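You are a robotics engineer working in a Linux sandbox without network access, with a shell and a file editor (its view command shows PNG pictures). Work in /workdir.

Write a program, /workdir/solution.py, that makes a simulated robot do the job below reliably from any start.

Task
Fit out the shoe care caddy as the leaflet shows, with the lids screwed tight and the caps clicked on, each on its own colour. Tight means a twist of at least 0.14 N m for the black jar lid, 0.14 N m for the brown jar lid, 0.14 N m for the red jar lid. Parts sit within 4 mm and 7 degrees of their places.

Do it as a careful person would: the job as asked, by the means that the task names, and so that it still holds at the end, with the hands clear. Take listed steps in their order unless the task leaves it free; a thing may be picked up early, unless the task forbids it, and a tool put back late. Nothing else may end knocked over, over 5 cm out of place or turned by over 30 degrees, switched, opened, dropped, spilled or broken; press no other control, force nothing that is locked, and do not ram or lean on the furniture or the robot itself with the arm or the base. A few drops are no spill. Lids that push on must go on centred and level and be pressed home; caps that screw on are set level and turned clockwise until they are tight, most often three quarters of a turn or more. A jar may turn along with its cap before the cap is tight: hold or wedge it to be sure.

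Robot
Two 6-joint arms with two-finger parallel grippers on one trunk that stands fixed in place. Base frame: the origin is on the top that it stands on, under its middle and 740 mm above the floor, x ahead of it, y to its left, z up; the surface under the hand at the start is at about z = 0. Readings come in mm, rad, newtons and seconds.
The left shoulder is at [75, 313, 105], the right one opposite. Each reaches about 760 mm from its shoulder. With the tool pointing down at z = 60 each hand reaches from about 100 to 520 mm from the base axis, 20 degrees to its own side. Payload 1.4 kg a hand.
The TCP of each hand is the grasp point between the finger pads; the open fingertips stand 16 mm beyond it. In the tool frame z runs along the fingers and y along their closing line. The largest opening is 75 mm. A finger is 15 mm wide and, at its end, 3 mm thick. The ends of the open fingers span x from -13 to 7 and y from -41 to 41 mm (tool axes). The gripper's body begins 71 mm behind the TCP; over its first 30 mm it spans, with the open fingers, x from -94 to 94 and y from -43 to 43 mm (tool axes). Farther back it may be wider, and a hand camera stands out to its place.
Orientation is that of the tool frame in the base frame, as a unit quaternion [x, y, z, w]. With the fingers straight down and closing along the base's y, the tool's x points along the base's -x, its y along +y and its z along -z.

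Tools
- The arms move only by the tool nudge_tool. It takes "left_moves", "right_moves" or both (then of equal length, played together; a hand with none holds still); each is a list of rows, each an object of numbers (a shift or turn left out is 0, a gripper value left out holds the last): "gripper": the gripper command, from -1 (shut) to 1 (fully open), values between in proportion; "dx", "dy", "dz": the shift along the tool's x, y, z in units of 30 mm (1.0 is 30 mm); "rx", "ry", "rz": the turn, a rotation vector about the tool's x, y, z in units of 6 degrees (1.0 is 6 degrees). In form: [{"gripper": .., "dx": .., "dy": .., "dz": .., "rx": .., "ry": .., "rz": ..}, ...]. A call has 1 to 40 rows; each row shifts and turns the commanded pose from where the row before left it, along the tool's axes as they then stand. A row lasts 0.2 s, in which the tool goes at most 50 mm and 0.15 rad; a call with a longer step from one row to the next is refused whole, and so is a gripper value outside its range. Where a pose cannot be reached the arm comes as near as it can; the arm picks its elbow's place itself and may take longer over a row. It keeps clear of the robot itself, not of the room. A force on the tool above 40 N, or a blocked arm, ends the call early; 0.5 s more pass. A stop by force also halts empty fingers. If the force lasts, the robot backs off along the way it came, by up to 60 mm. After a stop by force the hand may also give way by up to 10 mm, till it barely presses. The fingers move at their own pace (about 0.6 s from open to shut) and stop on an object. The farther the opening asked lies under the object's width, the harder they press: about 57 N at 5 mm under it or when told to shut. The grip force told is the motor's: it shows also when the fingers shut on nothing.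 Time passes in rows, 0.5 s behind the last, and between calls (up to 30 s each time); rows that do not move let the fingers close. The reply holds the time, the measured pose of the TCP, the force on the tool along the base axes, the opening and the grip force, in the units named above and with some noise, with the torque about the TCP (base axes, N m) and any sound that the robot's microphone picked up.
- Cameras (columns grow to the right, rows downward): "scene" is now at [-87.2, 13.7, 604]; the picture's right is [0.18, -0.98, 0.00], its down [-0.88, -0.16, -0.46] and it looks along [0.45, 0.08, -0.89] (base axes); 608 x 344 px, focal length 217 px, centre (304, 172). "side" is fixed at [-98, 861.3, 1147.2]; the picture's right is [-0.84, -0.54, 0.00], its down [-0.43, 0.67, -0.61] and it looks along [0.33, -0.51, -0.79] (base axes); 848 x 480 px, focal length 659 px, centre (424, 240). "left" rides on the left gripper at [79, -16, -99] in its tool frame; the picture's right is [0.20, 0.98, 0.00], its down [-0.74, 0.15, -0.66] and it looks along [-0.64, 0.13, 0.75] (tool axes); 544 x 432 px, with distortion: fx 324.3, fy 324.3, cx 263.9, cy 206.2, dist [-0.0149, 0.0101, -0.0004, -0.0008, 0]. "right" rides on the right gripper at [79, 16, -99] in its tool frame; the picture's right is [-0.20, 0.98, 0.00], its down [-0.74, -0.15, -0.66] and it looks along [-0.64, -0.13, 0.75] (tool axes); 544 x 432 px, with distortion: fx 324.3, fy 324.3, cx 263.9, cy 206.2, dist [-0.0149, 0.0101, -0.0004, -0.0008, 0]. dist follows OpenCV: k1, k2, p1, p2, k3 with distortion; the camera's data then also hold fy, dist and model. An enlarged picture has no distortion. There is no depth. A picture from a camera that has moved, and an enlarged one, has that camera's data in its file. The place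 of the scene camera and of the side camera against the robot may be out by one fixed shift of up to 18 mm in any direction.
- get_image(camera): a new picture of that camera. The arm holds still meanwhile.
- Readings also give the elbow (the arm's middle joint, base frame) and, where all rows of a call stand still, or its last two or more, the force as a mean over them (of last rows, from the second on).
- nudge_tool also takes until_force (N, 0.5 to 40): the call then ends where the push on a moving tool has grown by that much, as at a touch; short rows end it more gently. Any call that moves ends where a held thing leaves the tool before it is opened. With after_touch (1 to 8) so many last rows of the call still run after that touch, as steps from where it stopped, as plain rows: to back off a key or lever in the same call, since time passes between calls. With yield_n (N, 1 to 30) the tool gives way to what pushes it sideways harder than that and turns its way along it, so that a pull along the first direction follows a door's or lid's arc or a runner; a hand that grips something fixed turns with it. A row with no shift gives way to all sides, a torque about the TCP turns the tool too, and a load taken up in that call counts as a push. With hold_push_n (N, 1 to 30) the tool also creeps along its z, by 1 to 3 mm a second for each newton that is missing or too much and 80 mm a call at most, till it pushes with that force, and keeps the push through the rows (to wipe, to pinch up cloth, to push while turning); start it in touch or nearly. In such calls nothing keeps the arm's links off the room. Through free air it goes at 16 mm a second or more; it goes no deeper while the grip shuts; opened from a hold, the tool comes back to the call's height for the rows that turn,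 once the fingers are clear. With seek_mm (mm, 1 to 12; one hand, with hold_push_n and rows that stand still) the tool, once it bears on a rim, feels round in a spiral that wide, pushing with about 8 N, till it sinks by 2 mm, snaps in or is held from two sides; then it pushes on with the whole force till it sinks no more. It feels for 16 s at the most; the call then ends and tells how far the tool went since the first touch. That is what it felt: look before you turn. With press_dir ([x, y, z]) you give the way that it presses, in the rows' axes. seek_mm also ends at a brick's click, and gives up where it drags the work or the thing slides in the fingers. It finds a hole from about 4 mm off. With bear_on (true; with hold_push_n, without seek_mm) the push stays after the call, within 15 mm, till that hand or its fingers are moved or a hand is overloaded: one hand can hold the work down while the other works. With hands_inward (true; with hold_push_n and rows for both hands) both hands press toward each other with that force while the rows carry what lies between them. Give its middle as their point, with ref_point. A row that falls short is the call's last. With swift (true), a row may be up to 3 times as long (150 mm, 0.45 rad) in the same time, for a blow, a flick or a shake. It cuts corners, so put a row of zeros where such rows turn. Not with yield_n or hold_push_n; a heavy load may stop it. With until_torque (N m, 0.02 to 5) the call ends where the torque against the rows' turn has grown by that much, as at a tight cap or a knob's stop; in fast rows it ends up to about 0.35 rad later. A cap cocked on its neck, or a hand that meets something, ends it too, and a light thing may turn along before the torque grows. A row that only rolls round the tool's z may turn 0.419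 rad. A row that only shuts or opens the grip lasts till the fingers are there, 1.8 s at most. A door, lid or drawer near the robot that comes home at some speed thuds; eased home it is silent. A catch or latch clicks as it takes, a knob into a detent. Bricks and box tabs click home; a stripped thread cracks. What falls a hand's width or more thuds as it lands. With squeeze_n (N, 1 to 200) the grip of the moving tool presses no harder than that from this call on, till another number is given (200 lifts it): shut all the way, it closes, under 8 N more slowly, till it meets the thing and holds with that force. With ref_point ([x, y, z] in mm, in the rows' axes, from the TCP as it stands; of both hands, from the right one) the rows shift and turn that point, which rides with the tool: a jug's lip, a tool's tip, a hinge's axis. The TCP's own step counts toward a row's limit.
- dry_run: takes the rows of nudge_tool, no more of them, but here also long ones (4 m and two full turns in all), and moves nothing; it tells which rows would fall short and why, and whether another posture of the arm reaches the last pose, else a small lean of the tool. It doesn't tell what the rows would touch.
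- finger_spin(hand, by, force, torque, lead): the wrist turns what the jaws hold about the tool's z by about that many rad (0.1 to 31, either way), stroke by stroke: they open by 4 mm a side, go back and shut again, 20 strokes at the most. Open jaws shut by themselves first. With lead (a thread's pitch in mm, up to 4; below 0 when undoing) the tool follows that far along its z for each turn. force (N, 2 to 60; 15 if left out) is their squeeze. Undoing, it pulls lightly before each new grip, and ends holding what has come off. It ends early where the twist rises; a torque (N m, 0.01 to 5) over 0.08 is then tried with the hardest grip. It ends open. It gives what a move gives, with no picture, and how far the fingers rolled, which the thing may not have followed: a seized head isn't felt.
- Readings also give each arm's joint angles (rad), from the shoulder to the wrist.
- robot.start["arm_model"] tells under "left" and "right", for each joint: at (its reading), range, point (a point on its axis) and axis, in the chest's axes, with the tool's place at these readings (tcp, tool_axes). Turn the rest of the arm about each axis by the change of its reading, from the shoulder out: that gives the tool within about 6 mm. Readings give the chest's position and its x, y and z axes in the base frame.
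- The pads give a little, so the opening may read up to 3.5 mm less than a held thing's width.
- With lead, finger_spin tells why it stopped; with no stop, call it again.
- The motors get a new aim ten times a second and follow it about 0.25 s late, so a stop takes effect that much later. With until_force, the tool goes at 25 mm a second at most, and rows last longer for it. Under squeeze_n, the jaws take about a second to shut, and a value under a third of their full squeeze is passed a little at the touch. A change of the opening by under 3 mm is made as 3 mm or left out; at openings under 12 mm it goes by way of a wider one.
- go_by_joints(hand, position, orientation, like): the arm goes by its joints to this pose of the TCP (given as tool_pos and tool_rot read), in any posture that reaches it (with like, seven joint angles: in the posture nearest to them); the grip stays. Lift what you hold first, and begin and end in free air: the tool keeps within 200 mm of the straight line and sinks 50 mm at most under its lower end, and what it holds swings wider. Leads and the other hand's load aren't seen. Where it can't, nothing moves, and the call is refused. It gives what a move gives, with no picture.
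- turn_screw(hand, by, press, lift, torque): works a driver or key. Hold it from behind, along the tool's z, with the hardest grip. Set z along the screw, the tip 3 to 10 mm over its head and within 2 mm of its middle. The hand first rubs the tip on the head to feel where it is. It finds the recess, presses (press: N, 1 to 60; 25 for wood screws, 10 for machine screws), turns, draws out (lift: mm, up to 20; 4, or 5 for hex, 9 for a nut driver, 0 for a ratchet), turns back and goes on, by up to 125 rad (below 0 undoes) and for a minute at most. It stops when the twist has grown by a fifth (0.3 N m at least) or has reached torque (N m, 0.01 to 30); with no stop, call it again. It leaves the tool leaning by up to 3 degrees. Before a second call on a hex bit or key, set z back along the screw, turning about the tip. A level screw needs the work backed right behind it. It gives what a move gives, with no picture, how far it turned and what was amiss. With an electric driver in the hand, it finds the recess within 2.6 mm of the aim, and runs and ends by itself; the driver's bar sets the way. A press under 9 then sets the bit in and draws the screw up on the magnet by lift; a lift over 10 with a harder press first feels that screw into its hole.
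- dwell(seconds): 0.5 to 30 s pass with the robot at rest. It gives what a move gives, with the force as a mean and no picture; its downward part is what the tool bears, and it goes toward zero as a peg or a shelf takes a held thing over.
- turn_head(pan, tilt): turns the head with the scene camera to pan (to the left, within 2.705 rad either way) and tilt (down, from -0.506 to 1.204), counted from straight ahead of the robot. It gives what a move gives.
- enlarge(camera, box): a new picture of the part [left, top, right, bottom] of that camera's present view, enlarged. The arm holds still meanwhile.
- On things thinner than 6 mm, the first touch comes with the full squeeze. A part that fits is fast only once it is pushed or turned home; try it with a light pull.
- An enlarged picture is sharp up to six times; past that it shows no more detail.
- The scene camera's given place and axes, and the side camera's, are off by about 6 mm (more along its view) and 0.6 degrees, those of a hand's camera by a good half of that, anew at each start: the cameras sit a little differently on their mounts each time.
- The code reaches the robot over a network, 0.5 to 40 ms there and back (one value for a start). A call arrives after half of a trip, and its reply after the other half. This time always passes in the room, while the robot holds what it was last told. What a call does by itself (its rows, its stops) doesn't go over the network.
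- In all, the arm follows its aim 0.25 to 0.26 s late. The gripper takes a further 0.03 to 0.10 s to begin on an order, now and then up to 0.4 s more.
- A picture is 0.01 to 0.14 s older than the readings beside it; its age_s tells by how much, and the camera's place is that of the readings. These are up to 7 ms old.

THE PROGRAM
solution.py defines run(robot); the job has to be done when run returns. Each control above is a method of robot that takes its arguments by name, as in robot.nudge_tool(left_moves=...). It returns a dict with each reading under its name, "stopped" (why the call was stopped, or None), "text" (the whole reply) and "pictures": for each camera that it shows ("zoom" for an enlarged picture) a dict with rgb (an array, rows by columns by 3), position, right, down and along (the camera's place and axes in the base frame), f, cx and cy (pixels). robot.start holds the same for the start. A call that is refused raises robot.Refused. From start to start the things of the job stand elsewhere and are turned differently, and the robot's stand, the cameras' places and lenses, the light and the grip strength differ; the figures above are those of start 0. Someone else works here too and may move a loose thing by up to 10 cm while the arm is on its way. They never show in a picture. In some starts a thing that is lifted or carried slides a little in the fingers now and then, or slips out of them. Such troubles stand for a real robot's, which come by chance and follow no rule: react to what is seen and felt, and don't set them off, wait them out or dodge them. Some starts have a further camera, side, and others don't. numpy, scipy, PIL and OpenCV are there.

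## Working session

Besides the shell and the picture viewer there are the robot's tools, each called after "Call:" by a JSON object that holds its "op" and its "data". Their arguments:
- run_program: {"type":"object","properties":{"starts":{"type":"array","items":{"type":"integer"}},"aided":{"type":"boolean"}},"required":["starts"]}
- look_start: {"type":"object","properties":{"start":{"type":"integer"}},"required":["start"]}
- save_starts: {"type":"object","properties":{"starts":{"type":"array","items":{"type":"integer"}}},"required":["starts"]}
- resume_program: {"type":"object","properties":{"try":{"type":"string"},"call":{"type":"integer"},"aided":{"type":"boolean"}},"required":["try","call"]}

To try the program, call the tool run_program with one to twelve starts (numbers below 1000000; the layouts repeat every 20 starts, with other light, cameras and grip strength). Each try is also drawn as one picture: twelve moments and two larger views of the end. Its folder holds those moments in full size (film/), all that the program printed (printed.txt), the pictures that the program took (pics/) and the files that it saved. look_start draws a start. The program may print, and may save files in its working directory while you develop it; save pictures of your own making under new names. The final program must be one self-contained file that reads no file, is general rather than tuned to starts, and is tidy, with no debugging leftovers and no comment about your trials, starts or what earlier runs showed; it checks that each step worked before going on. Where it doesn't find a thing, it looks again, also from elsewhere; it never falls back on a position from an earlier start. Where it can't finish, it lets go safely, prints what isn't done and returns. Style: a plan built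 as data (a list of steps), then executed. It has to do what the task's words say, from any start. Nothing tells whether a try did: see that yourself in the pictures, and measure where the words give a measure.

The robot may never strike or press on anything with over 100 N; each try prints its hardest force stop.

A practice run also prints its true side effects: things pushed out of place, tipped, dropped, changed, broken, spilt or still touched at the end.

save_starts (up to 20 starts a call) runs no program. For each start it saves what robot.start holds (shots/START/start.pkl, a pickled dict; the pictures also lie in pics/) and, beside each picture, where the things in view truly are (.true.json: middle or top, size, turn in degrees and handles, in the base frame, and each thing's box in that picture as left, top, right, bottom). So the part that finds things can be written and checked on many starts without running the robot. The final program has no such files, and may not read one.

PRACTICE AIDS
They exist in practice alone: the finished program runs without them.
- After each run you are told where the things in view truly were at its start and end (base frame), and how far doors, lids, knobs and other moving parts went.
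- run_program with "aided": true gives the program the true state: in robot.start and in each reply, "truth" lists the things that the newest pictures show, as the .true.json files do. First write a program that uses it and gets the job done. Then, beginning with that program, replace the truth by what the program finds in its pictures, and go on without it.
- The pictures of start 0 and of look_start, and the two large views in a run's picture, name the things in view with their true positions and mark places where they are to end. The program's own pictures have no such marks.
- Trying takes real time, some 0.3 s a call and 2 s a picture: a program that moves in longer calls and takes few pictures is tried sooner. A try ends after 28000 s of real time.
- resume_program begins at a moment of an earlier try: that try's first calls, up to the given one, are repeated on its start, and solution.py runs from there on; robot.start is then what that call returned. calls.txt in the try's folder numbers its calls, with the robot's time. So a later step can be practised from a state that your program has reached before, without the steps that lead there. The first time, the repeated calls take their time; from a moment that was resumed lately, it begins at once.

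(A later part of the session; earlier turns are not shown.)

```bash
cd /workdir/dev; W=150 ./lg 019 | grep -v "^view"
```

```text
leg handle panel left to caddy cost 5.6 sweep 0 hold [-88.36 0. 65.53] [0.17 0. -0.98]
#71 t=181.4 l n=17 g=18.0 tool=[392.43 236.36 142.68] F=[1.4 0.3 0.4] M=[-0.01 0.05 0.01] w=18.1 ff=0.1 
 fit v28 rack: share 0.76 n 436 blur 1.9 d [-0.16 0.38 -0.12] [-0.12 0.09 -0.07] chi 0.8
 fit v28 handle panel: share 0.76 n 151 blur 2.0 d [0.37 -0.08 -0.12] [-0.22 0.3 -0.39] chi 1.2
#73 t=184.5 l n=11 tool=[389.5 249.18 74.93] F=[-0.7 -1.5 0.3] M=[-0.02 0.01 -0.02] w=18.1 ff=0.0 
 fit v29 rack: share 0.71 n 307 blur 1.7 d [0.32 0.04 -0.53] [-0.11 0.36 -0.21] chi 2.2
 fit v29 handle panel: share 0.78 n 107 blur 1.0 d [0.22 0.18 0.12] [0.08 0.01 0.01] chi 0.7
#75 t=185.8 l n=1 tool=[389.98 249.97 73.26] F=[0.3 0.2 0.9] M=[-0.01 -0.01 -0.02] w=18.1 ff=0.0 
#76 t=186.8 l n=1 g=0.0 tool=[389.88 249.97 73.46] F=[0.2 0.5 0.6] M=[0.02 0. 0.02] w=5.5 ff=57.0 
#77 t=188.9 l n=8 tool=[390.11 249.49 100.84] F=[-0.2 0.6 0.] M=[-0.05 0. 0.03] w=5.5 ff=56.6 
 fit v30 handle panel: share 0.88 n 85 blur 2.0 d [0.49 1.14 -1.03] [0.46 -0.19 -0.27] chi 1.4
#79 t=198.2 l n=40 tool=[319.58 112.78 267.41] F=[-1.4 0. -0.8] M=[0.05 -0.01 0.] w=5.5 ff=56.9 
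#80 t=200.9 l n=11 tool=[338.08 97.34 131.21] F=[0.9 -0.5 -0.3] M=[0.09 0.02 0.01] w=5.5 ff=57.0 
 fit v31 caddy: share 0.80 n 810 blur 2.4 d [-2.56 1.75 -1.42] [0.23 -0.15 0.03] chi 2.8
 fit v31 handle panel: share 0.97 n 77 blur 0.9 d [-0.14 -0.71 0.35] [-0.48 0.11 0.14] chi 1.7
rel [-3.58 -0.54 59.06 -0.32 0.29 0.03]
#82 t=203.2 l n=4 tool=[335.39 97.92 124.75] F=[0.9 -1.1 0.] M=[0.11 0.01 -0.01] w=5.5 ff=57.4 
 fit v32 caddy: share 0.81 n 851 blur 0.7 d [0.34 -0.12 0.12] [0.15 -0.09 -0.03] chi 1.1
 fit v32 handle panel: share 0.97 n 79 blur 0.3 d [0.04 -0.09 -0.01] [-0.04 -0.01 0.03] chi 0.5
 fit v33 caddy: share 0.90 n 869 blur 0.8 d [-1.77 1.61 0.13] [-0.01 0.02 0.27] chi 3.7
 fit v33 handle panel: share 0.88 n 280 blur 1.1 d [-1.09 0.28 0.17] [0.06 0.52 0.05] chi 2.5
rel [-1.81 1.09 50.59 -0.07 0.44 0.03]
#85 t=205.9 l n=2 tool=[336.44 100.06 119.65] F=[0.4 -0.3 -0.9] M=[0.08 0.05 -0.02] w=5.5 ff=57.1 
=== checkpoint 85 over handle panel
#86 t=207.8 l n=7 tool=[336.98 100.36 109.88] F=[-0.9 -0.5 -0.5] M=[0.01 -0.02 0.01] w=5.5 ff=57.1 
lower 35.0 [-0.72 0.47 35.53 0.04 0.2 0.08]
#87 t=209.4 l n=5 tool=[336.84 100.84 102.14] F=[-0.1 0.6 -0.4] M=[0.05 -0.04 0.] w=5.5 ff=56.9 
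lower 27.4 [-0.26 0.66 27.79 0.03 0.21 0.07]
#88 t=210.9 l n=5 tool=[337.11 100.81 94.29] F=[0.2 0.5 0.] M=[0.04 0.03 0.02] w=5.5 ff=57.0 
lower 19.8 [-0.26 0.4 19.95 0.03 0.21 0.07]
#89 t=212.5 l n=5 tool=[336.98 100.57 87.46] F=[0.2 -1.3 -0.2] M=[0.07 0.04 -0.02] w=5.5 ff=57.1 
lower 12.2 [-0.51 0.62 13.11 0.02 0.2 -0.02]
#90 t=214.1 l n=5 tool=[337.53 100.43 79.02] F=[0.6 0.2 -0.9] M=[0.07 0.05 -0.03] w=5.5 ff=57.1 
lower 4.6 [-0.58 0.06 4.68 0.02 0.2 -0.02]
#91 t=215.6 l n=5 tool=[337.13 100.68 74.63] F=[0.2 -1.5 9.7] M=[0.35 -0.01 0.] w=5.5 ff=57.1 
lower -3.0 [-0.28 0.39 0.15 -0.06 0.12 -0.02]
#92 t=216.6 l n=2 tool=[337.13 100.48 75.11] F=[-1.4 0.8 -0.4] M=[0.07 0.01 -0.01] w=5.5 ff=56.9 
lower 0 [-0.49 0.48 0.65 -0.07 0.13 -0.1]
#93 t=217.6 l n=1 g=13.0 tool=[337.73 99.78 75.18] F=[-1.1 0.3 -0.7] M=[0.04 0. 0.] w=13.4 ff=0.1 
#94 t=220.3 l n=11 tool=[339.3 110.13 143.53] F=[-0.4 0.8 -0.6] M=[-0.01 0. 0.] w=13.4 ff=0.1 
 fit v34 caddy: share 0.83 n 870 blur 3.5 d [-0.73 0.21 -1.07] [-0.03 0.06 -0.09] chi 1.0
 fit v34 handle panel: share 0.96 n 79 blur 2.1 d [-0.04 -0.35 0.11] [0.1 -0.24 0.02] chi 0.9
seated handle panel [-0.05 -0.3 0.05 0.1 -0.2 -0.]
=== checkpoint 95 done handle panel
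leg black jar right to caddy cost 6.8 sweep 0 hold [-5.73 0. 32.93] [0.5 0. -0.87]
#96 t=229.3 l n=29 tool=[19.8 696.71 235.9] F=[-0.2 -1.1 -0.9] M=[0. 0.03 -0.02] w=13.4 ff=0.1 
#97 t=235.0 r n=25 g=62.0 tool=[272.34 -232.05 87.61] F=[-0.1 -0.4 -1.] M=[0.02 0.01 0.] w=61.9 ff=0.0 
 fit v35 mat: share 0.85 n 40 blur 4.7 d [0.9 -2.71 2.82] [-0.21 -0.1 -0.35] chi 2.0
 fit v35 black jar: share 0.90 n 217 blur 1.6 d [-0.54 0.75 0.62] [-0.54 0.09 0.] chi 2.9
#99 t=235.9 r n=1 tool=[271.49 -232.29 85.87] F=[-0.9 0.2 -0.5] M=[0.02 0.01 -0.01] w=61.9 ff=0.0 
#100 t=238.3 r n=9 tool=[285.75 -210.69 42.8] F=[0.4 0.5 0.9] M=[0. -0.01 0.02] w=61.9 ff=0.1 
 fit v36 mat: share 1.00 n 19 blur 1.8 d [-0.19 0.2 0.07] [0.01 0.07 -0.02] chi 0.5
 fit v36 mat: share 1.00 n 19 blur 6.6 d [-0.64 0.33 -0.02] [-0. 0.01 -0.28] chi 0.1
 fit v36 black jar: share 0.78 n 214 blur 2.4 d [-0.66 -0.32 0.32] [-0.27 0.42 0.05] chi 2.1
#102 t=239.3 r n=1 tool=[284.57 -210.81 40.78] F=[1. -0.6 0.8] M=[-0.02 0.02 0.02] w=61.9 ff=0.1 
#103 t=240.8 r n=1 g=0.0 tool=[284.28 -210.7 40.29] F=[-0.9 -0.1 0.7] M=[0. 0. -0.01] w=48.7 ff=56.8 
#104 t=242.2 r n=4 tool=[282.98 -210.81 53.5] F=[0.1 -0.2 -1.5] M=[0.05 0.01 -0.01] w=48.7 ff=57.2 
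 fit v37 black jar: share 0.77 n 214 blur 2.5 d [-0.1 0.03 0.08] [-0.15 0.15 -0.01] chi 0.3
#106 t=248.8 r n=28 tool=[287.95 111.26 63.97] F=[1.5 2.6 -1.4] M=[0. 0.03 -0.01] w=48.7 ff=57.1 
 fit v38 caddy: share 0.45 n 285 blur 6.2 d [-5.09 -3.37 2.25] [0.24 0.53 -0.23] chi 3.4
 fit v38 caddy: share 0.47 n 259 blur 18.6 d [0.69 1.61 -1.19] [0.59 0.37 -0.37] chi 2.2
 fit v38 black jar: share 0.72 n 198 blur 1.4 d [0.07 -0.19 -0.04] [0.01 -0.13 0.02] chi 0.7
rel [2.17 -0.34 24.23 -0.3 -0.04 -0.44]
#108 t=252.3 r n=3 tool=[287.58 113.77 58.6] F=[0.1 -0.4 -0.7] M=[-0.01 -0.01 -0.03] w=48.7 ff=56.7 
 fit v39 caddy: share 0.51 n 216 blur 6.4 d [6.92 0. -2.72] [0.15 0.32 -0.17] chi 4.9
 fit v39 caddy: share 0.50 n 220 blur 18.6 d [6.92 -0.01 -2.71] [0.16 0.37 -0.15] chi 2.3
 fit v39 black jar: share 0.75 n 194 blur 0.4 d [-0.07 -0.24 0.04] [-0.1 -0. 0.01] chi 0.6
 fit v40 caddy: share 0.85 n 354 blur 1.2 d [-2.2 0.17 0.04] [0.11 0. 0.17] chi 3.0
 fit v40 black jar: share 0.18 n 39 blur 0.6 d [0.03 0.06 -0.02] [0.03 -0.01 -0.] chi 0.1
 fit v40 black jar: share 0.24 n 51 blur 4.2 d [-2.95 -5.04 -1.95] [-3.55 2.14 0.02] chi 1.6
rel [-6.69 2.81 21.3 -0.52 -0.18 0.24]
#111 t=257.0 r n=5 tool=[286.71 113.9 52.27] F=[-1.3 -1.6 -1.4] M=[0.02 0.01 -0.01] w=48.7 ff=56.7 
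=== checkpoint 111 over black jar
#112 t=258.8 r n=6 tool=[287. 112.4 50.48] F=[-2. 1.1 11.] M=[-0.26 0.2 -0.09] w=48.7 ff=56.6 
lower 2.6 [-0.26 0.26 10.88 0.59 0.15 0.3]
```

```bash
cd /workdir; ls; ls dev runs; wc -l dev/*.py; cat solution.py
```

```text
dev
pics
runs
shots
solution.py
start0
tab.py
tab.txt
dev:
__pycache__
basic.py
belief.py
bundle.py
dbg.py
devlog.py
e1.py
e2.py
e3.py
e4.py
ed.py
f1.py
f2.py
f3.pkl
f3.py
g0.py
g1.pkl
g1.py
g2.py
g3.pkl
g3.py
g4.py
g5.py
g6.py
g7.py
h1.py
h2.py
h3.py
h4.py
h5.py
h6.py
handling.py
k0.py
k1.py
kin.py
lg
mock.py
models.py
mont.py
p1.py
parts.py
planning.py
rig.py
s1.pkl
s1.py
s2.py
s3.py
s4.py
s5.py
s6.py
s7.py
solid.py
survey.py
t1.py
t2.pkl
t2.py
t3.py
t4.py
t5.py
vision.py
vision_v1.txt
vv.py

runs:
002_start1
003_start1
004_start0
004_start1
004_start2
004_start4
005_start0
005_start1
005_start10
005_start2
005_start3
005_start4
005_start5
005_start7
005_start8
005_start9
006_start8
007_start8
008_start8
009_start4
010_start11
010_start4
011_start11
011_start12
012_start12
013_start12
014_start12
015_start12
016_start12
017_start12
018_start12
019_start12
m0_
m10_
m1_
m2_
m3_
m4_
m5_
m7_
m8_
m9_
    69 dev/basic.py
   168 dev/belief.py
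    30 dev/bundle.py
    30 dev/dbg.py
    71 dev/devlog.py
    44 dev/e1.py
   172 dev/e2.py
    48 dev/e3.py
    26 dev/e4.py
     4 dev/ed.py
    13 dev/f1.py
    20 dev/f2.py
    39 dev/f3.py
    14 dev/g0.py
    40 dev/g1.py
    12 dev/g2.py
    19 dev/g3.py
    34 dev/g4.py
    39 dev/g5.py
    30 dev/g6.py
    61 dev/g7.py
    16 dev/h1.py
    13 dev/h2.py
    17 dev/h3.py
    41 dev/h4.py
    46 dev/h5.py
    36 dev/h6.py
   168 dev/handling.py
    27 dev/k0.py
    18 dev/k1.py
   129 dev/kin.py
    40 dev/mock.py
   138 dev/models.py
    18 dev/mont.py
    43 dev/p1.py
    86 dev/parts.py
   237 dev/planning.py
   158 dev/rig.py
    23 dev/s1.py
    18 dev/s2.py
    16 dev/s3.py
    21 dev/s4.py
    10 dev/s5.py
    14 dev/s6.py
    27 dev/s7.py
   153 dev/solid.py
   204 dev/survey.py
    17 dev/t1.py
    21 dev/t2.py
    16 dev/t3.py
    11 dev/t4.py
    10 dev/t5.py
   343 dev/vision.py
    30 dev/vv.py
  3148 total
import os
os.environ['OMP_NUM_THREADS']='1'
import sys
sys.path.insert(0,'/workdir/dev')
from handling import *
def run(robot):
    s=refresh(restore(robot,'016_start12',70))
    for step in PLAN[:2]: s.things[step.name].local[2,3]=8
    p=s.things['handle panel']; p.put(p.local,p.spread([0.6,0.4,0.2],0.5),p.parent)
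    for step in PLAN[2:7]:
        part=s.things[step.name]
        while True:
            leg=s.leg=s.next_leg(part)
            s.take(part,leg); s.bring(part,leg); checkpoint(s,'over '+part.name)
            if step.action!='insert' and leg.base: return
            s.insert(part,leg); s.release(part,leg); checkpoint(s,'done '+part.name)
            if leg.base: break
```

```bash
cd /workdir/dev; cat kin.py solid.py
```

```text
import numpy as np
from scipy.spatial.transform import Rotation

# ---------------------------------------------------------------- geometry

def rot(axis, angle):
    c, s = np.cos(angle), np.sin(angle)
    if axis == "x":
        return np.array([[1, 0, 0], [0, c, -s], [0, s, c]])
    if axis == "y":
        return np.array([[c, 0, s], [0, 1, 0], [-s, 0, c]])
    return np.array([[c, -s, 0], [s, c, 0], [0, 0, 1]])


def expm(vector):
    return Rotation.from_rotvec(vector).as_matrix()


def logm(matrix):
    return Rotation.from_matrix(matrix[:3, :3]).as_rotvec()


def pose(position=(0, 0, 0), rotation=None):
    out = np.eye(4)
    out[:3, 3] = position
    if rotation is not None:
        out[:3, :3] = rotation
    return out


def inv(frame):
    return pose(-frame[:3, :3].T @ frame[:3, 3], frame[:3, :3].T)


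def apply(frame, points):
    return np.asarray(points, float) @ frame[:3, :3].T + frame[:3, 3]


def shifted(frame, shift):
    return pose(frame[:3, 3] + shift, frame[:3, :3])


def unit(vector):
    vector = np.asarray(vector, float)
    return vector / (np.linalg.norm(vector, axis=-1, keepdims=True) + 1e-12)


def wrap(angle):
    return (angle + np.pi) % (2 * np.pi) - np.pi


def blend(a, b, share):
    return pose(a[:3, 3] + share * (b[:3, 3] - a[:3, 3]),
                a[:3, :3] @ expm(share * logm(a[:3, :3].T @ b[:3, :3])))


def gap(a, b):
    """Distance (mm) and angle (rad) between two poses."""
    return np.linalg.norm(a[:3, 3] - b[:3, 3]), np.linalg.norm(logm(a[:3, :3].T @ b[:3, :3]))


DOWN = np.diag([-1.0, 1.0, -1.0])
UP = np.array([0.0, 0.0, 1.0])
deg = np.radians


def tool_axes(heading, tilt=0.0, lean=0.0):
    """Fingers down; the camera looks toward heading and the fingers tilt that way."""
    return rot("z", heading) @ rot("x", lean) @ rot("y", -tilt) @ DOWN


# -------------------------------------------------------------- kinematics
# Joints: swing, shoulder, elbow, wrist pitch, wrist lean, roll, all with the
# same sense on both arms.

SIDE = {"left": 1.0, "right": -1.0}
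UPPER, FORE, FORE_BEND, WRIST = 264.0, np.hypot(245.0, 60.0), np.arctan2(60.0, 245.0), 74.0
TOOL = np.array([44.0, 0.0, 166.3])
LOW = np.array([-2.4, -1.5, 0.33, -1.5, -1.45, -2.03])
HIGH = np.array([2.4, 2.0, 3.0, 1.52, 1.45, 2.03])


def joints_of(hand, reading):
    q, s = reading, SIDE[hand]
    return np.array([-s * q[0], q[1], q[3], q[4], s * (q[5] - np.pi / 2), s * q[6]])


def chain(hand, q):
    """Tool pose, with a point on each joint's axis and those axes."""
    base = np.array([60.0, 300.0 * SIDE[hand], 105.0])
    swing = rot("z", q[0])
    shoulder = base + 20.0 * swing[:, 0]
    elbow = shoulder + UPPER * swing @ rot("y", q[1])[:, 2]
    knuckle = elbow + FORE * swing @ rot("y", q[1] + q[2] - FORE_BEND)[:, 2]
    pitched = swing @ rot("y", q[1] + q[2] + q[3] - np.pi)
    wrist = knuckle - WRIST * pitched[:, 2]
    leaned = pitched @ rot("x", q[4])
    axes = leaned @ rot("z", q[5]) @ DOWN
    points = np.array([base, shoulder, elbow, knuckle, wrist, wrist])
    spins = np.array([UP, swing[:, 1], swing[:, 1], swing[:, 1], pitched[:, 0], leaned[:, 2]])
    return pose(wrist + axes @ TOOL, axes), points, spins


def forward(hand, q):
    return chain(hand, q)[0]


def inverse(hand, tool):
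    """Joint angles for a tool pose, or None when it is too far away."""
    wrist = tool[:3, 3] - tool[:3, :3] @ TOOL - [60.0, 300.0 * SIDE[hand], 105.0]
    swing = np.arctan2(wrist[1], wrist[0])
    m = rot("z", -swing) @ tool[:3, :3] @ DOWN
    pitch = np.arctan2(m[0, 2], m[2, 2])
    lean = -np.arcsin(np.clip(m[1, 2], -1, 1))
    roll = np.arctan2(m[1, 0], m[1, 1])
    r = np.hypot(wrist[0], wrist[1]) - 20.0 + WRIST * np.sin(pitch)
    z = wrist[2] + WRIST * np.cos(pitch)
    cosine = (r * r + z * z - UPPER ** 2 - FORE ** 2) / (2 * UPPER * FORE)
    if abs(cosine) > 1:
        return None
    bend = np.arccos(cosine)
    shoulder = np.arctan2(r, z) - np.arctan2(FORE * np.sin(bend), UPPER + FORE * cosine)
    elbow = bend + FORE_BEND
    return np.array([swing, shoulder, elbow, pitch + np.pi - shoulder - elbow, lean, roll])


def slack(q):
    """How far the joints are from their limits (below 0: out of reach)."""
    return -1.0 if q is None else float(min((q - LOW).min(), (HIGH - q).min()))
from kin import *
import cv2
from scipy.ndimage import distance_transform_edt
from scipy.spatial import ConvexHull

# ------------------------------------------------------------------ solids

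FAR = 1e6


class Shape:
    """A rigid shape made of convex blocks and of tubes along its z axis.

    A block is (corners, colour); a tube is (x, y, inner radius, outer radius,
    z0, z1, colour).  A colour is RGB, or a pair of them for tops and sides; NaN if unknown.
    Vague blocks take up room, but have no edges to look for.  On a glossy shape
    any face may be the brightest.
    """

    def __init__(self, blocks=(), tubes=(), step=4.0, vague=(), glossy=False):
        sharp, blocks, self.glossy = len(blocks), [*blocks, *vague], glossy
        self.tubes = np.array([t[:6] for t in tubes], float).reshape(-1, 6)
        self.colours = np.array([self._pair(p[-1]) for p in [*blocks, *tubes]])
        self.palette = np.unique([c for c in self.colours.reshape(-1, 3) if np.isfinite(c).all()], axis=0)
        faces, points, tangents, self.corners = [], [np.zeros((0, 3))], [np.zeros((0, 3))], []
        for corners, _ in blocks:
            corners = np.array(corners, float)
            hull = ConvexHull(corners)
            faces.append(np.unique(hull.equations.round(4) + 0.0, axis=0))
            self.corners.append(corners)
            on = (np.abs(corners @ faces[-1][:, :3].T + faces[-1][:, 3]) < 0.05) & (len(faces) <= sharp)
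            for i, j in zip(*np.nonzero(np.triu(on.astype(int) @ on.T >= 2, 1))):
                count = int(np.linalg.norm(corners[j] - corners[i]) / step + 0.6)
                share = (np.arange(count)[:, None] + 0.5) / max(count, 1)
                points.append(corners[i] + share * (corners[j] - corners[i]))
                tangents.append(np.tile(unit(corners[j] - corners[i]), (count, 1)))
        self.planes = np.tile([0, 0, 1.0, -FAR], (len(faces), max(map(len, faces), default=0), 1))
        for k, face in enumerate(faces):
            self.planes[k, :len(face)] = face
        for x, y, inner, outer, z0, z1 in self.tubes:
            self.corners.append(np.array([(x + outer * np.cos(a), y + outer * np.sin(a), z)
                                          for a in np.arange(12) * np.pi / 6 for z in (z0, z1)]))
            for radius in {inner, outer} - {0.0}:
                a = np.linspace(0, 2 * np.pi, max(20, int(2 * np.pi * radius / step)), endpoint=False)
                for z in (z0, z1):
                    points.append(np.c_[x + radius * np.cos(a), y + radius * np.sin(a), z + 0 * a])
                    tangents.append(np.c_[-np.sin(a), np.cos(a), 0 * a])
        self.points, self.tangents, self.step = np.vstack(points), np.vstack(tangents), step
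        every = np.vstack(self.corners)
        self.low, self.high = every.min(0), every.max(0)
        self.middle = (self.low + self.high) / 2
        self.radius = np.linalg.norm(self.high - self.low) / 2

    @staticmethod
    def _pair(colour):
        colour = np.array(colour, float)
        return colour if colour.ndim == 2 else np.array([colour, 0.8 * colour])

    def edges(self, eye):
        """Points and tangents of the creases, and of the outline seen from eye."""
        points, tangents = [self.points], [self.tangents]
        for x, y, _, outer, z0, z1 in self.tubes:
            away = np.hypot(eye[0] - x, eye[1] - y)
            count = int((z1 - z0) / self.step + 0.5)
            if away > outer and count:
                z = z0 + (np.arange(count) + 0.5) / count * (z1 - z0)
                for sign in (-1, 1):
                    a = np.arctan2(eye[1] - y, eye[0] - x) + sign * np.arccos(outer / away)
                    points.append(np.c_[x + outer * np.cos(a) + 0 * z, y + outer * np.sin(a) + 0 * z, z])
                    tangents.append(np.tile(UP, (count, 1)))
        return np.vstack(points), np.vstack(tangents)

    def cast(self, eye, rays):
        """For each ray: the distance to the first hit, the normal there and the piece hit."""
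        depths, normals = [], []
        with np.errstate(divide="ignore", invalid="ignore"):
            if len(self.planes):
                rate = np.einsum("ki,mpi->kmp", rays, self.planes[..., :3])
                t = -(self.planes[..., :3] @ eye + self.planes[..., 3]) / (rate + 1e-12)
                entries = np.where(rate < -1e-12, t, -FAR)
                first = entries.max(2)
                hit = (first < np.where(rate >= -1e-12, t, FAR).min(2)) & (first > 0)
                depths.append(np.where(hit, first, FAR))
                normals.append(self.planes[np.arange(len(self.planes)), entries.argmax(2), :3])
            if len(self.tubes):
                x, y, inner, outer, z0, z1 = self.tubes.T
                ox, oy = eye[0] - x, eye[1] - y
                dx, dy, dz = rays.T[:, :, None]
                a, b = dx * dx + dy * dy, dx * ox + dy * oy
                best = np.full(b.shape, FAR)
                normal = np.zeros(b.shape + (3,))
                for radius, sign in ((outer, -1), (inner, 1)):
                    t = (-b + sign * np.sqrt(b * b - a * (ox * ox + oy * oy - radius ** 2))) / a
                    z = eye[2] + t * dz
                    hit = (t > 0) & (t < best) & (z >= z0) & (z <= z1) & (radius > 0)
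                    best[hit] = t[hit]
                    normal[hit] = -sign * unit(np.stack([ox + t * dx, oy + t * dy, 0 * t], -1)[hit])
                t = (np.where(dz < 0, z1, z0) - eye[2]) / dz
                off = np.hypot(ox + t * dx, oy + t * dy)
                hit = (t > 0) & (t < best) & (off >= inner) & (off <= outer)
                best[hit] = t[hit]
                normal[hit] = (-np.sign(dz) + 0 * t)[hit][:, None] * UP
                depths.append(best)
                normals.append(normal)
        depths, normals = np.hstack(depths), np.hstack(normals)
        piece, row = depths.argmin(1), np.arange(len(rays))
        return depths[row, piece], normals[row, piece], piece

    def distance(self, points):
        """A lower bound of the distance from each point to the shape (below 0: inside)."""
        best = np.full(len(points), FAR)
        if len(self.planes):
            out = np.einsum("ki,mpi->kmp", points, self.planes[..., :3]) + self.planes[..., 3]
            best = out.max(2).min(1)
        if len(self.tubes):
            x, y, inner, outer, z0, z1 = self.tubes.T
            off = np.hypot(points[:, :1] - x, points[:, 1:2] - y)
            across = np.maximum(off - outer, np.where(inner > 0, inner - off, -FAR))
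            along = np.maximum(z0 - points[:, 2:], points[:, 2:] - z1)
            out = np.where((across > 0) & (along > 0), np.hypot(across, along), np.maximum(across, along))
            best = np.minimum(best, out.min(1))
        return best


def box(x0, x1, y0, y1, z0, z1):
    return np.array([(x, y, z) for x in (x0, x1) for y in (y0, y1) for z in (z0, z1)], float)


def plate(outline, thickness):
    """Corners of an upright plate with this convex outline in x and z."""
    return [(x, y, z) for x, z in outline for y in (-thickness / 2, thickness / 2)]


TABLE_COLOUR = np.array([180.0, 138.0, 90.0])


def trace(bodies, eye, rays, flat=False):
    """Distance, expected colour and body number (-1: the table) along each ray.
    With flat, each face has either the colour of a top or that of a side."""
    depth = np.where(rays[:, 2] < -0.02, eye[2] / np.maximum(-rays[:, 2], 0.02), FAR / 2)
    colour = np.tile(TABLE_COLOUR, (len(rays), 1))
    owner = np.full(len(rays), -1)
    for number, (shape, frame) in enumerate(bodies):
        to = apply(frame, shape.middle) - eye
        near = np.nonzero(to @ to - np.maximum(rays @ to, 0) ** 2 < shape.radius ** 2)[0]
        if not len(near):
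            continue
        t, normal, piece = shape.cast(apply(inv(frame), eye), rays[near] @ frame[:3, :3])
        first = t < depth[near]
        rows, lit = near[first], np.clip(normal[first] @ frame[2, :3], 0, 1)[:, None]
        depth[rows], owner[rows], lit = t[first], number, lit.round() if flat else lit
        colour[rows] = lit * shape.colours[piece[first], 0] + (1 - lit) * shape.colours[piece[first], 1]
    return depth, colour, owner
```

```bash
cd /workdir/dev; cat vision.py
```

```text
from solid import *

# ------------------------------------------------------------------ vision


class View:
    """A picture without distortion, with the pose of its camera."""

    def __init__(self, picture, frame=None):
        rgb = np.ascontiguousarray(picture["rgb"])
        self.f, self.centre = picture["f"], np.array([picture["cx"], picture["cy"]]) - 0.5
        if picture.get("dist") is not None:
            lens, plain = (np.array([[self.f, 0, self.centre[0]], [0, fy, self.centre[1]], [0, 0, 1]])
                           for fy in (picture.get("fy") or self.f, self.f))
            maps = cv2.initUndistortRectifyMap(lens, np.array(picture["dist"], float), None, plain,
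                                               rgb.shape[1::-1], cv2.CV_32FC1)
            rgb = cv2.remap(rgb, *maps, cv2.INTER_CUBIC, borderMode=cv2.BORDER_REPLICATE)
        self.rgb, self.size = rgb, np.array(rgb.shape[1::-1])
        self.soft = cv2.GaussianBlur(rgb.astype(np.float32), (0, 0), 0.7)
        self.told = pose(picture["position"], Rotation.from_matrix(
            np.array([picture["right"], picture["down"], picture["along"]]).T).as_matrix())
        self.frame = self.told if frame is None else frame

    def project(self, points):
        local = apply(inv(self.frame), points)
        return self.centre + self.f * local[..., :2] / np.maximum(local[..., 2:], 1.0)

    def rays(self, pixels):
        flat = (np.asarray(pixels, float) - self.centre) / self.f
        return unit(np.concatenate([flat, np.ones_like(flat[..., :1])], -1)) @ self.frame[:3, :3].T

    def on_level(self, pixels, z):
        rays = self.rays(pixels)
        return self.frame[:3, 3] + rays * (z - self.frame[2, 3]) / rays[..., 2:]

    def inside(self, pixels, margin=3):
        return ((pixels >= margin) & (pixels <= self.size - 1 - margin)).all(-1)

    def sample(self, pixels, image=None):
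        flat = np.asarray(pixels, np.float32).reshape(-1, 2)
        padded = np.zeros(((len(flat) // 1024 + 1) * 1024, 2), np.float32)
        padded[:len(flat)] = flat
        out = cv2.remap(self.soft if image is None else image, padded.reshape(-1, 1024, 2), None,
                        cv2.INTER_LINEAR, borderMode=cv2.BORDER_REPLICATE)
        return out.reshape(len(padded), -1)[:len(flat)].reshape(np.shape(pixels)[:-1] + (3,))


def expected_edges(view, shape, frame, others):
    """The edges of a body that the view should show: points and tangents in the
    body's frame, the change of tone across them, and which may run either way."""
    eye = view.frame[:3, 3]
    points, tangents = shape.edges(apply(inv(frame), eye))
    world = apply(frame, points)
    pixels = view.project(world)
    along = view.project(world + tangents @ frame[:3, :3].T) - pixels
    reach = np.linalg.norm(world - eye, axis=1)
    sine = np.linalg.norm(along, axis=1) * reach / view.f
    keep = view.inside(pixels) & (sine > 0.2)
    points, tangents, pixels, reach, sine = points[keep], tangents[keep], pixels[keep], reach[keep], sine[keep]
    normal = unit(along[keep]) @ [[0, 1], [-1, 0]]
    count = len(points)
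    depth, colour, owner = trace([(shape, frame), *others], eye,
                                 view.rays(np.vstack([pixels - 0.3 * normal, pixels + 0.3 * normal])))
    depth, colour, owner = depth.reshape(2, count), colour.reshape(2, count, 3), owner.reshape(2, count)
    grazing = (tangents[:, 2] == 1) & (len(shape.tubes) > 0)
    slop = 2.0 + np.sqrt(reach / view.f) * np.where(grazing, 4.0 / sine, 1.6)
    keep = ((owner == 0) & (np.abs(depth - reach) < slop + 3)).any(0) & (depth > reach - slop).all(0)
    change, either = tone(colour[1]) - tone(colour[0]), (owner == 0).all(0) & shape.glossy
    keep &= np.linalg.norm(change, axis=1) > 0.11
    return points[keep], tangents[keep], change[keep], either[keep]


def tone(colours):
    """Colours on a scale in which a change of hue counts more than one of light."""
    logs = np.log(colours + 25.0)
    return (logs - 0.5 * logs.mean(-1, keepdims=True)).astype(np.float32)


def agreement(change, expected, either):
    """Near 1 where a change of tone runs as expected, 0 where it doesn't."""
    along = np.einsum("...i,...i->...", change, unit(expected).astype(np.float32))
    along = np.maximum(along, -along * either)
    return along ** 3 / (np.einsum("...i,...i->...", change, change) + 1e-8) ** 1.5


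def edge_strength(view, pixels, normal, expected, either, reach):
    """How much each edge looks as expected at offsets from -reach to reach across it,
    in grey levels and as a quality from 0 to 1."""
    offsets = np.arange(-reach - 1, reach + 1.01, 0.5)
    line = pixels[:, None] + offsets[:, None] * normal[:, None]
    side = normal[:, None] @ [[0, 1.2], [-1.2, 0]]
    profile = (view.sample(line) + view.sample(line + side) + view.sample(line - side)) / 3
    tones = tone(profile)
    change = tones[:, 4:] - tones[:, :-4]
    gate = agreement(change, expected[:, None], either[:, None]) * view.inside(line[:, 2:-2], 1)
    quality = np.tanh(gate * np.linalg.norm(change, axis=-1) / faintest(expected)[:, None])
    return offsets[2:-2], np.linalg.norm(profile[:, 4:] - profile[:, :-4], axis=-1) * gate, quality


def faintest(expected):
    """The change of tone at which an edge begins to count fully."""
    return 0.025 + 0.22 * np.linalg.norm(expected, axis=-1)


def nudged(frame, twist):
    """The frame shifted and turned by a twist given in its own axes."""
    return frame @ pose(twist[:3], expm(twist[3:]))


def twist_of(frame, other):
    step = inv(frame) @ other
    return np.r_[step[:3, 3], logm(step)]


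def adjoint(frame):
    """Turns a twist in a frame's own axes into the same motion in its parent's axes."""
    out = np.kron(np.eye(2), frame[:3, :3])
    out[:3, 3:] = np.cross(frame[:3, 3], frame[:3, :3].T).T
    return out


def edge_geometry(view, frame, points, tangents):
    """Pixels and normals of edge points, and how they move with the body's twist."""
    relative = inv(view.frame) @ frame
    local = apply(relative, points)
    depth = np.maximum(local[:, 2:], 1.0)
    pixels = view.centre + view.f * local[:, :2] / depth
    ahead = tangents @ relative[:3, :3].T
    normal = unit(ahead[:, :2] - local[:, :2] / depth * ahead[:, 2:]) @ [[0, 1], [-1, 0]]
    push = view.f / depth * np.c_[normal, -(normal * local[:, :2] / depth).sum(1)] @ relative[:3, :3]
    return pixels, normal, np.c_[push, np.cross(points, push)]


def find_edges(view, frame, edges, reach):
    """Offset (px) from each expected edge to the best match near it, with its quality."""
    points, tangents, expected, either = edges
    pixels, normal, jacobian = edge_geometry(view, frame, points, tangents)
    offsets, match, quality = edge_strength(view, pixels, normal, expected, either, reach)
    peak = np.zeros(match.shape, bool)
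    peak[:, 1:-1] = (match[:, 1:-1] >= match[:, :-2]) & (match[:, 1:-1] > match[:, 2:])
    quality = quality * peak
    best = np.clip((quality * np.exp(-0.7 * (offsets / reach) ** 2)).argmax(1), 1, len(offsets) - 2)
    row = np.arange(len(points))
    a, b, c = match[row, best - 1], match[row, best], match[row, best + 1]
    found = offsets[best] + 0.25 * np.clip((a - c) / np.minimum(a - 2 * b + c, -1e-6), -1, 1)
    return found, np.where(quality[row, best] > 0.25, quality[row, best], 0.0), jacobian


def align(view, shape, frame, others, spread, reaches=(6, 4, 3, 2, 2), prior=None):
    """Fit a body's pose to its edges.  spread is the covariance of the prior twist.
    Gives the pose, the information that the picture holds on it, the share of
    the expected edges that were found and their number."""
    prior = frame if prior is None else prior
    stiffness = np.linalg.inv(spread)
    information, share, edges, moved = np.zeros((6, 6)), 0.0, None, FAR
    for reach in reaches:
        if moved > 1.5:
            edges, moved = expected_edges(view, shape, frame, others), 0.0
        if len(edges[0]) < 8:
            return frame, np.zeros((6, 6)), 0.0, 0
        found, quality, jacobian = find_edges(view, frame, edges, reach)
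        offset, step = twist_of(frame, prior), np.zeros(6)
        for scale in (0.6 * reach, 0.4 * reach, 0.25 * reach, 0.25 * reach):
            weight = quality / (1 + ((found - jacobian @ step) / scale) ** 2) ** 2
            weight /= (0.4 + 0.15 * reach) ** 2
            information = jacobian.T @ (weight[:, None] * jacobian)
            step = np.linalg.solve(information + stiffness, jacobian.T @ (weight * found) + stiffness @ offset)
        frame = nudged(frame, step)
        moved += np.abs(jacobian @ step).mean()
        hit = (quality > 0) & (np.abs(found - jacobian @ step) < 1.2)
        share = float(hit.sum() / max(np.sum(hit | ~edges[3]), 1))
    return frame, information, share, len(edges[0])


def slide(view, frame, edges, spread, count):
    """The best few poses from a coarse scan that shifts and bends the body's image."""
    points, tangents, expected, either = (e[::max(1, len(edges[0]) // 200)] for e in edges)
    pixels = view.project(apply(frame, points))
    flow = np.stack([view.project(apply(nudged(frame, 1e-3 * e), points)) - pixels for e in np.eye(6)], -1) * 1e3
    motion = flow.mean(0)
    cover = motion @ spread @ motion.T + np.eye(2)
    gain = spread @ motion.T @ np.linalg.inv(cover)
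    root = np.linalg.cholesky(spread - gain @ motion @ spread + 1e-12 * np.eye(6))
    _, sizes, ways = np.linalg.svd((flow - motion).reshape(-1, 6) @ root / np.sqrt(len(points)), full_matrices=False)
    turns = min(3, int(sizes[0] / 2.5))
    radius = min(3.0 * np.sqrt(np.linalg.eigvalsh(cover)[-1]), 100.0)
    pitch = max(1.5, radius / 18)
    line = np.arange(-int(radius / pitch) - 1, int(radius / pitch) + 2) * pitch
    shifts = np.stack(np.meshgrid(line, line), -1)
    cost = 0.004 * np.einsum("abi,ij,abj->ab", shifts, np.linalg.inv(cover), shifts)
    image = tone(cv2.GaussianBlur(view.soft, (0, 0), 0.45 * pitch))
    found = []
    for sigmas in np.linspace(-2.2, 2.2, 2 * turns + 1) * (turns > 0):
        bent = nudged(frame, sigmas * root @ ways[0])
        pixels, normal, _ = edge_geometry(view, bent, points, tangents)
        spots = (pixels + shifts[:, :, None]).astype(np.float32)
        half = (0.8 * pitch * normal).astype(np.float32)
        change = view.sample(spots + half, image) - view.sample(spots - half, image)
        match = agreement(change, expected, either) * np.sqrt(np.einsum("abki,abki->abk", change, change))
        score = np.tanh(match / faintest(expected)).mean(-1) - cost - 0.004 * sigmas ** 2
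        found += [(score[a, b], bent, shifts[a, b])
                  for a, b in np.argwhere(score >= cv2.dilate(score, np.ones((3, 3))))]
    found.sort(key=lambda entry: -entry[0])
    return [nudged(bent, gain @ shift) for _, bent, shift in found[:count]]


def shake(view, frame, edges, spread, reach):
    """The pose nearby that puts most expected edges on real ones, by random search."""
    points, tangents, expected, either = (e[::max(1, len(edges[0]) // 400)] for e in edges)
    pixels, normal, jacobian = edge_geometry(view, frame, points, tangents)
    offsets, _, match = edge_strength(view, pixels, normal, expected, either, reach)
    match = match.astype(np.float32)
    stiffness = np.linalg.inv(spread)
    cover = np.linalg.inv(stiffness + jacobian.T @ jacobian / len(points) / (0.25 * reach) ** 2)
    mean, random = np.zeros(6), np.random.default_rng(0)
    for blur in (3.0, 2.5, 2.0, 1.5, 1.0, 1.0):
        table = np.pad(cv2.GaussianBlur(match, (15, 1), blur), ((0, 0), (1, 1)))
        twists = mean + random.standard_normal((400, 6)) @ np.linalg.cholesky(cover).T
        column = np.clip(np.rint((twists @ jacobian.T - offsets[0]) * 2) + 1, 0, len(offsets) + 1)
        score = table[np.arange(len(points)), column.astype(int)].mean(1)
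        score -= 0.002 * np.einsum("ki,ij,kj->k", twists, stiffness, twists)
        best = twists[np.argsort(-score)[:30]]
        mean, cover = best.mean(0), 0.75 * np.cov(best.T) + 0.2 * cover
    return nudged(frame, mean)


def search(view, shape, frame, others, spread, tries=3):
    """Like align, for a body that may be far from where it is expected."""
    edges = expected_edges(view, shape, frame, others)
    best = frame, np.zeros((6, 6)), 0.0, 0
    if len(edges[0]) < 8:
        return best
    for start in slide(view, frame, edges, spread, tries):
        start = shake(view, start, edges, spread, 12)
        result = align(view, shape, start, others, spread, (5, 4, 3, 2, 2), frame)
        if result[2] > best[2]:
            best = result
        if best[2] > 0.8:
            break
    return best


def likeness(colours, colour):
    """Near 1 where a colour could be the given one in more or less light, or more vivid."""
    expected = np.log(np.asarray(colour, np.float32) + 25.0)
    ratio, tint = np.log(colours + 25.0) - expected, expected - expected.mean(-1, keepdims=True)
    shade = ratio.mean(-1, keepdims=True)
    vivid = np.clip((ratio * tint).sum(-1, keepdims=True) / ((tint * tint).sum(-1, keepdims=True) + 1e-6), 0, 0.3)
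    return np.exp(-0.5 * (shade[..., 0] / 0.42) ** 2 - 0.5 * ((ratio - shade - vivid * tint) ** 2).sum(-1) / 0.17 ** 2)


def balance(view, bodies):
    """Take the camera's exposure and colour cast out of the view."""
    pixels = np.random.default_rng(0).uniform(0, 1, (500, 2)) * view.size
    expected = trace(bodies, view.frame[:3, 3], view.rays(pixels))[1]
    seen, gain = view.sample(pixels), np.ones(3)
    for _ in range(2):
        good = likeness(seen * gain, expected) > 0.15
        if good.sum() > 40:
            gain = np.clip(np.median((expected[good] + 5) / (seen[good] + 5), axis=0), 0.65, 1.7)
    view.soft = view.soft * gain.astype(np.float32)


def surface(view, shape, frame, others, count):
    """Points that the body covers in the view and points just beside it, each
    with the body's colour there and a mark (1 on it, -1 beside it)."""
    eye = view.frame[:3, 3]
    corners = view.project(apply(frame, np.vstack(shape.corners)))
    hull = cv2.contourArea(cv2.convexHull(corners.astype(np.float32)))
    pitch = np.sqrt(min(hull, 4 * view.size.prod()) / count) + 0.1
    low = np.maximum(corners.min(0), -view.size) - 2 * pitch
    high = np.minimum(corners.max(0), 2 * view.size) + 2 * pitch
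    grid = np.stack(np.meshgrid(np.arange(low[0], high[0], pitch), np.arange(low[1], high[1], pitch)), -1)
    rays = view.rays(grid.reshape(-1, 2))
    depth, colour, owner = trace([(shape, frame), *others], eye, rays, flat=True)
    on = (owner == 0).reshape(grid.shape[:2])
    if not on.any():
        return np.zeros((0, 3)), np.zeros((0, 3)), np.zeros(0)
    away, nearest = distance_transform_edt(~on, return_indices=True)
    source = np.ravel_multi_index(nearest, on.shape).ravel()
    keep = (away.ravel() < 1.5) & (depth > depth[source] - 12) & np.isfinite(colour[source, 0])
    points = apply(inv(frame), eye + rays * depth[source, None])
    return points[keep], colour[source][keep], np.where(on.ravel(), 1, -1)[keep]


def silhouette(view, shape, frame):
    mask = np.zeros(view.size[::-1], np.uint8)
    for corners in shape.corners:
        if apply(inv(view.frame) @ frame, corners)[:, 2].min() > 5:
            cv2.fillConvexPoly(mask, cv2.convexHull(np.rint(view.project(apply(frame, corners))).astype(np.int32)), 1)
    return mask > 0


def scan(view, shape, frames, rivals, radius, pitch, count=6):
    """Slide a body over the table from each of the given poses, as far as radius, and
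    give the poses in which its colours fit best.  Rivals are bodies already known."""
    line = np.arange(-int(radius / pitch), int(radius / pitch) + 1) * pitch
    shifts = np.stack(np.meshgrid(line, line, [0.0]), -1).reshape(-1, 3)
    palette = shape.palette
    maps = np.array([likeness(view.soft, colour) for colour in palette], np.float32)
    for rival, frame in rivals:
        alike = ~(likeness(rival.colours.reshape(-1, 1, 3), palette) < 0.4).all(0)
        if alike.any():
            maps[alike] *= np.where(silhouette(view, rival, frame), 0.3, 1).astype(np.float32)
    maps = np.pad([maps, np.maximum(maps - likeness(view.soft, TABLE_COLOUR), 0)], ((0, 0), (0, 0), (1, 1), (1, 1)),
                  constant_values=0.25)
    moves = (shifts @ view.frame[:3, :3]).astype(np.float32)
    found = []
    for frame in frames:
        points, colours, marks = surface(view, shape, frame, [], 130)
        if (marks > 0).sum() < 8 or (marks < 0).sum() < 4:
            continue
        which = np.abs(colours[:, None] - palette).sum(-1).argmin(1)
        local = apply(inv(view.frame) @ frame, points).astype(np.float32)

        def fit(rows, picks):
            moved = local[picks] + moves[rows, None]
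            pixels = view.centre + 1.5 + view.f * moved[..., :2] / np.maximum(moved[..., 2:], 1.0)
            u, v = np.clip(pixels, 0, view.size + 1).astype(int).transpose(2, 0, 1)
            return maps[(marks[picks] < 0) * 1, which[picks], v, u].mean(1)

        on, beside = np.nonzero(marks > 0)[0], np.nonzero(marks < 0)[0]
        score = fit(slice(None), on[::len(on) // 8])
        rows = np.nonzero(score > max(0.15, 0.4 * score.max()))[0]
        score = np.zeros(len(shifts), np.float32)
        groups = [on[which[on] == colour] for colour in np.unique(which[on])]
        score[rows] = np.exp(sum(len(group) / len(on) * np.log(fit(rows, group) + 0.02) for group in groups))
        score[rows] *= 1 - 0.9 * fit(rows, beside)
        peaks = (score >= cv2.dilate(score.reshape(len(line), -1), np.ones((5, 5))).ravel()) & (score > 0.08)
        found += [(float(score[k]), shifted(frame, shifts[k])) for k in np.nonzero(peaks)[0]]
    return [frame for _, frame in sorted(found, key=lambda entry: -entry[0])[:count]]


def colour_fit(view, shape, frame, others):
    """How well a body's colours are found on it and not beside it (0 to 1)."""
    points, colours, marks = surface(view, shape, frame, others, 300)
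    pixels = view.project(apply(frame, points))
    seen, inside = view.sample(pixels), view.inside(pixels)
    fit = likeness(seen, colours)
    on, beside = fit[inside & (marks > 0)], np.maximum(fit - likeness(seen, TABLE_COLOUR), 0)[inside & (marks < 0)]
    if len(on) < 4 or len(beside) < 4:
        return 0.0
    return float(np.sqrt(on).mean() * (1 - 0.7 * beside.mean()))
```

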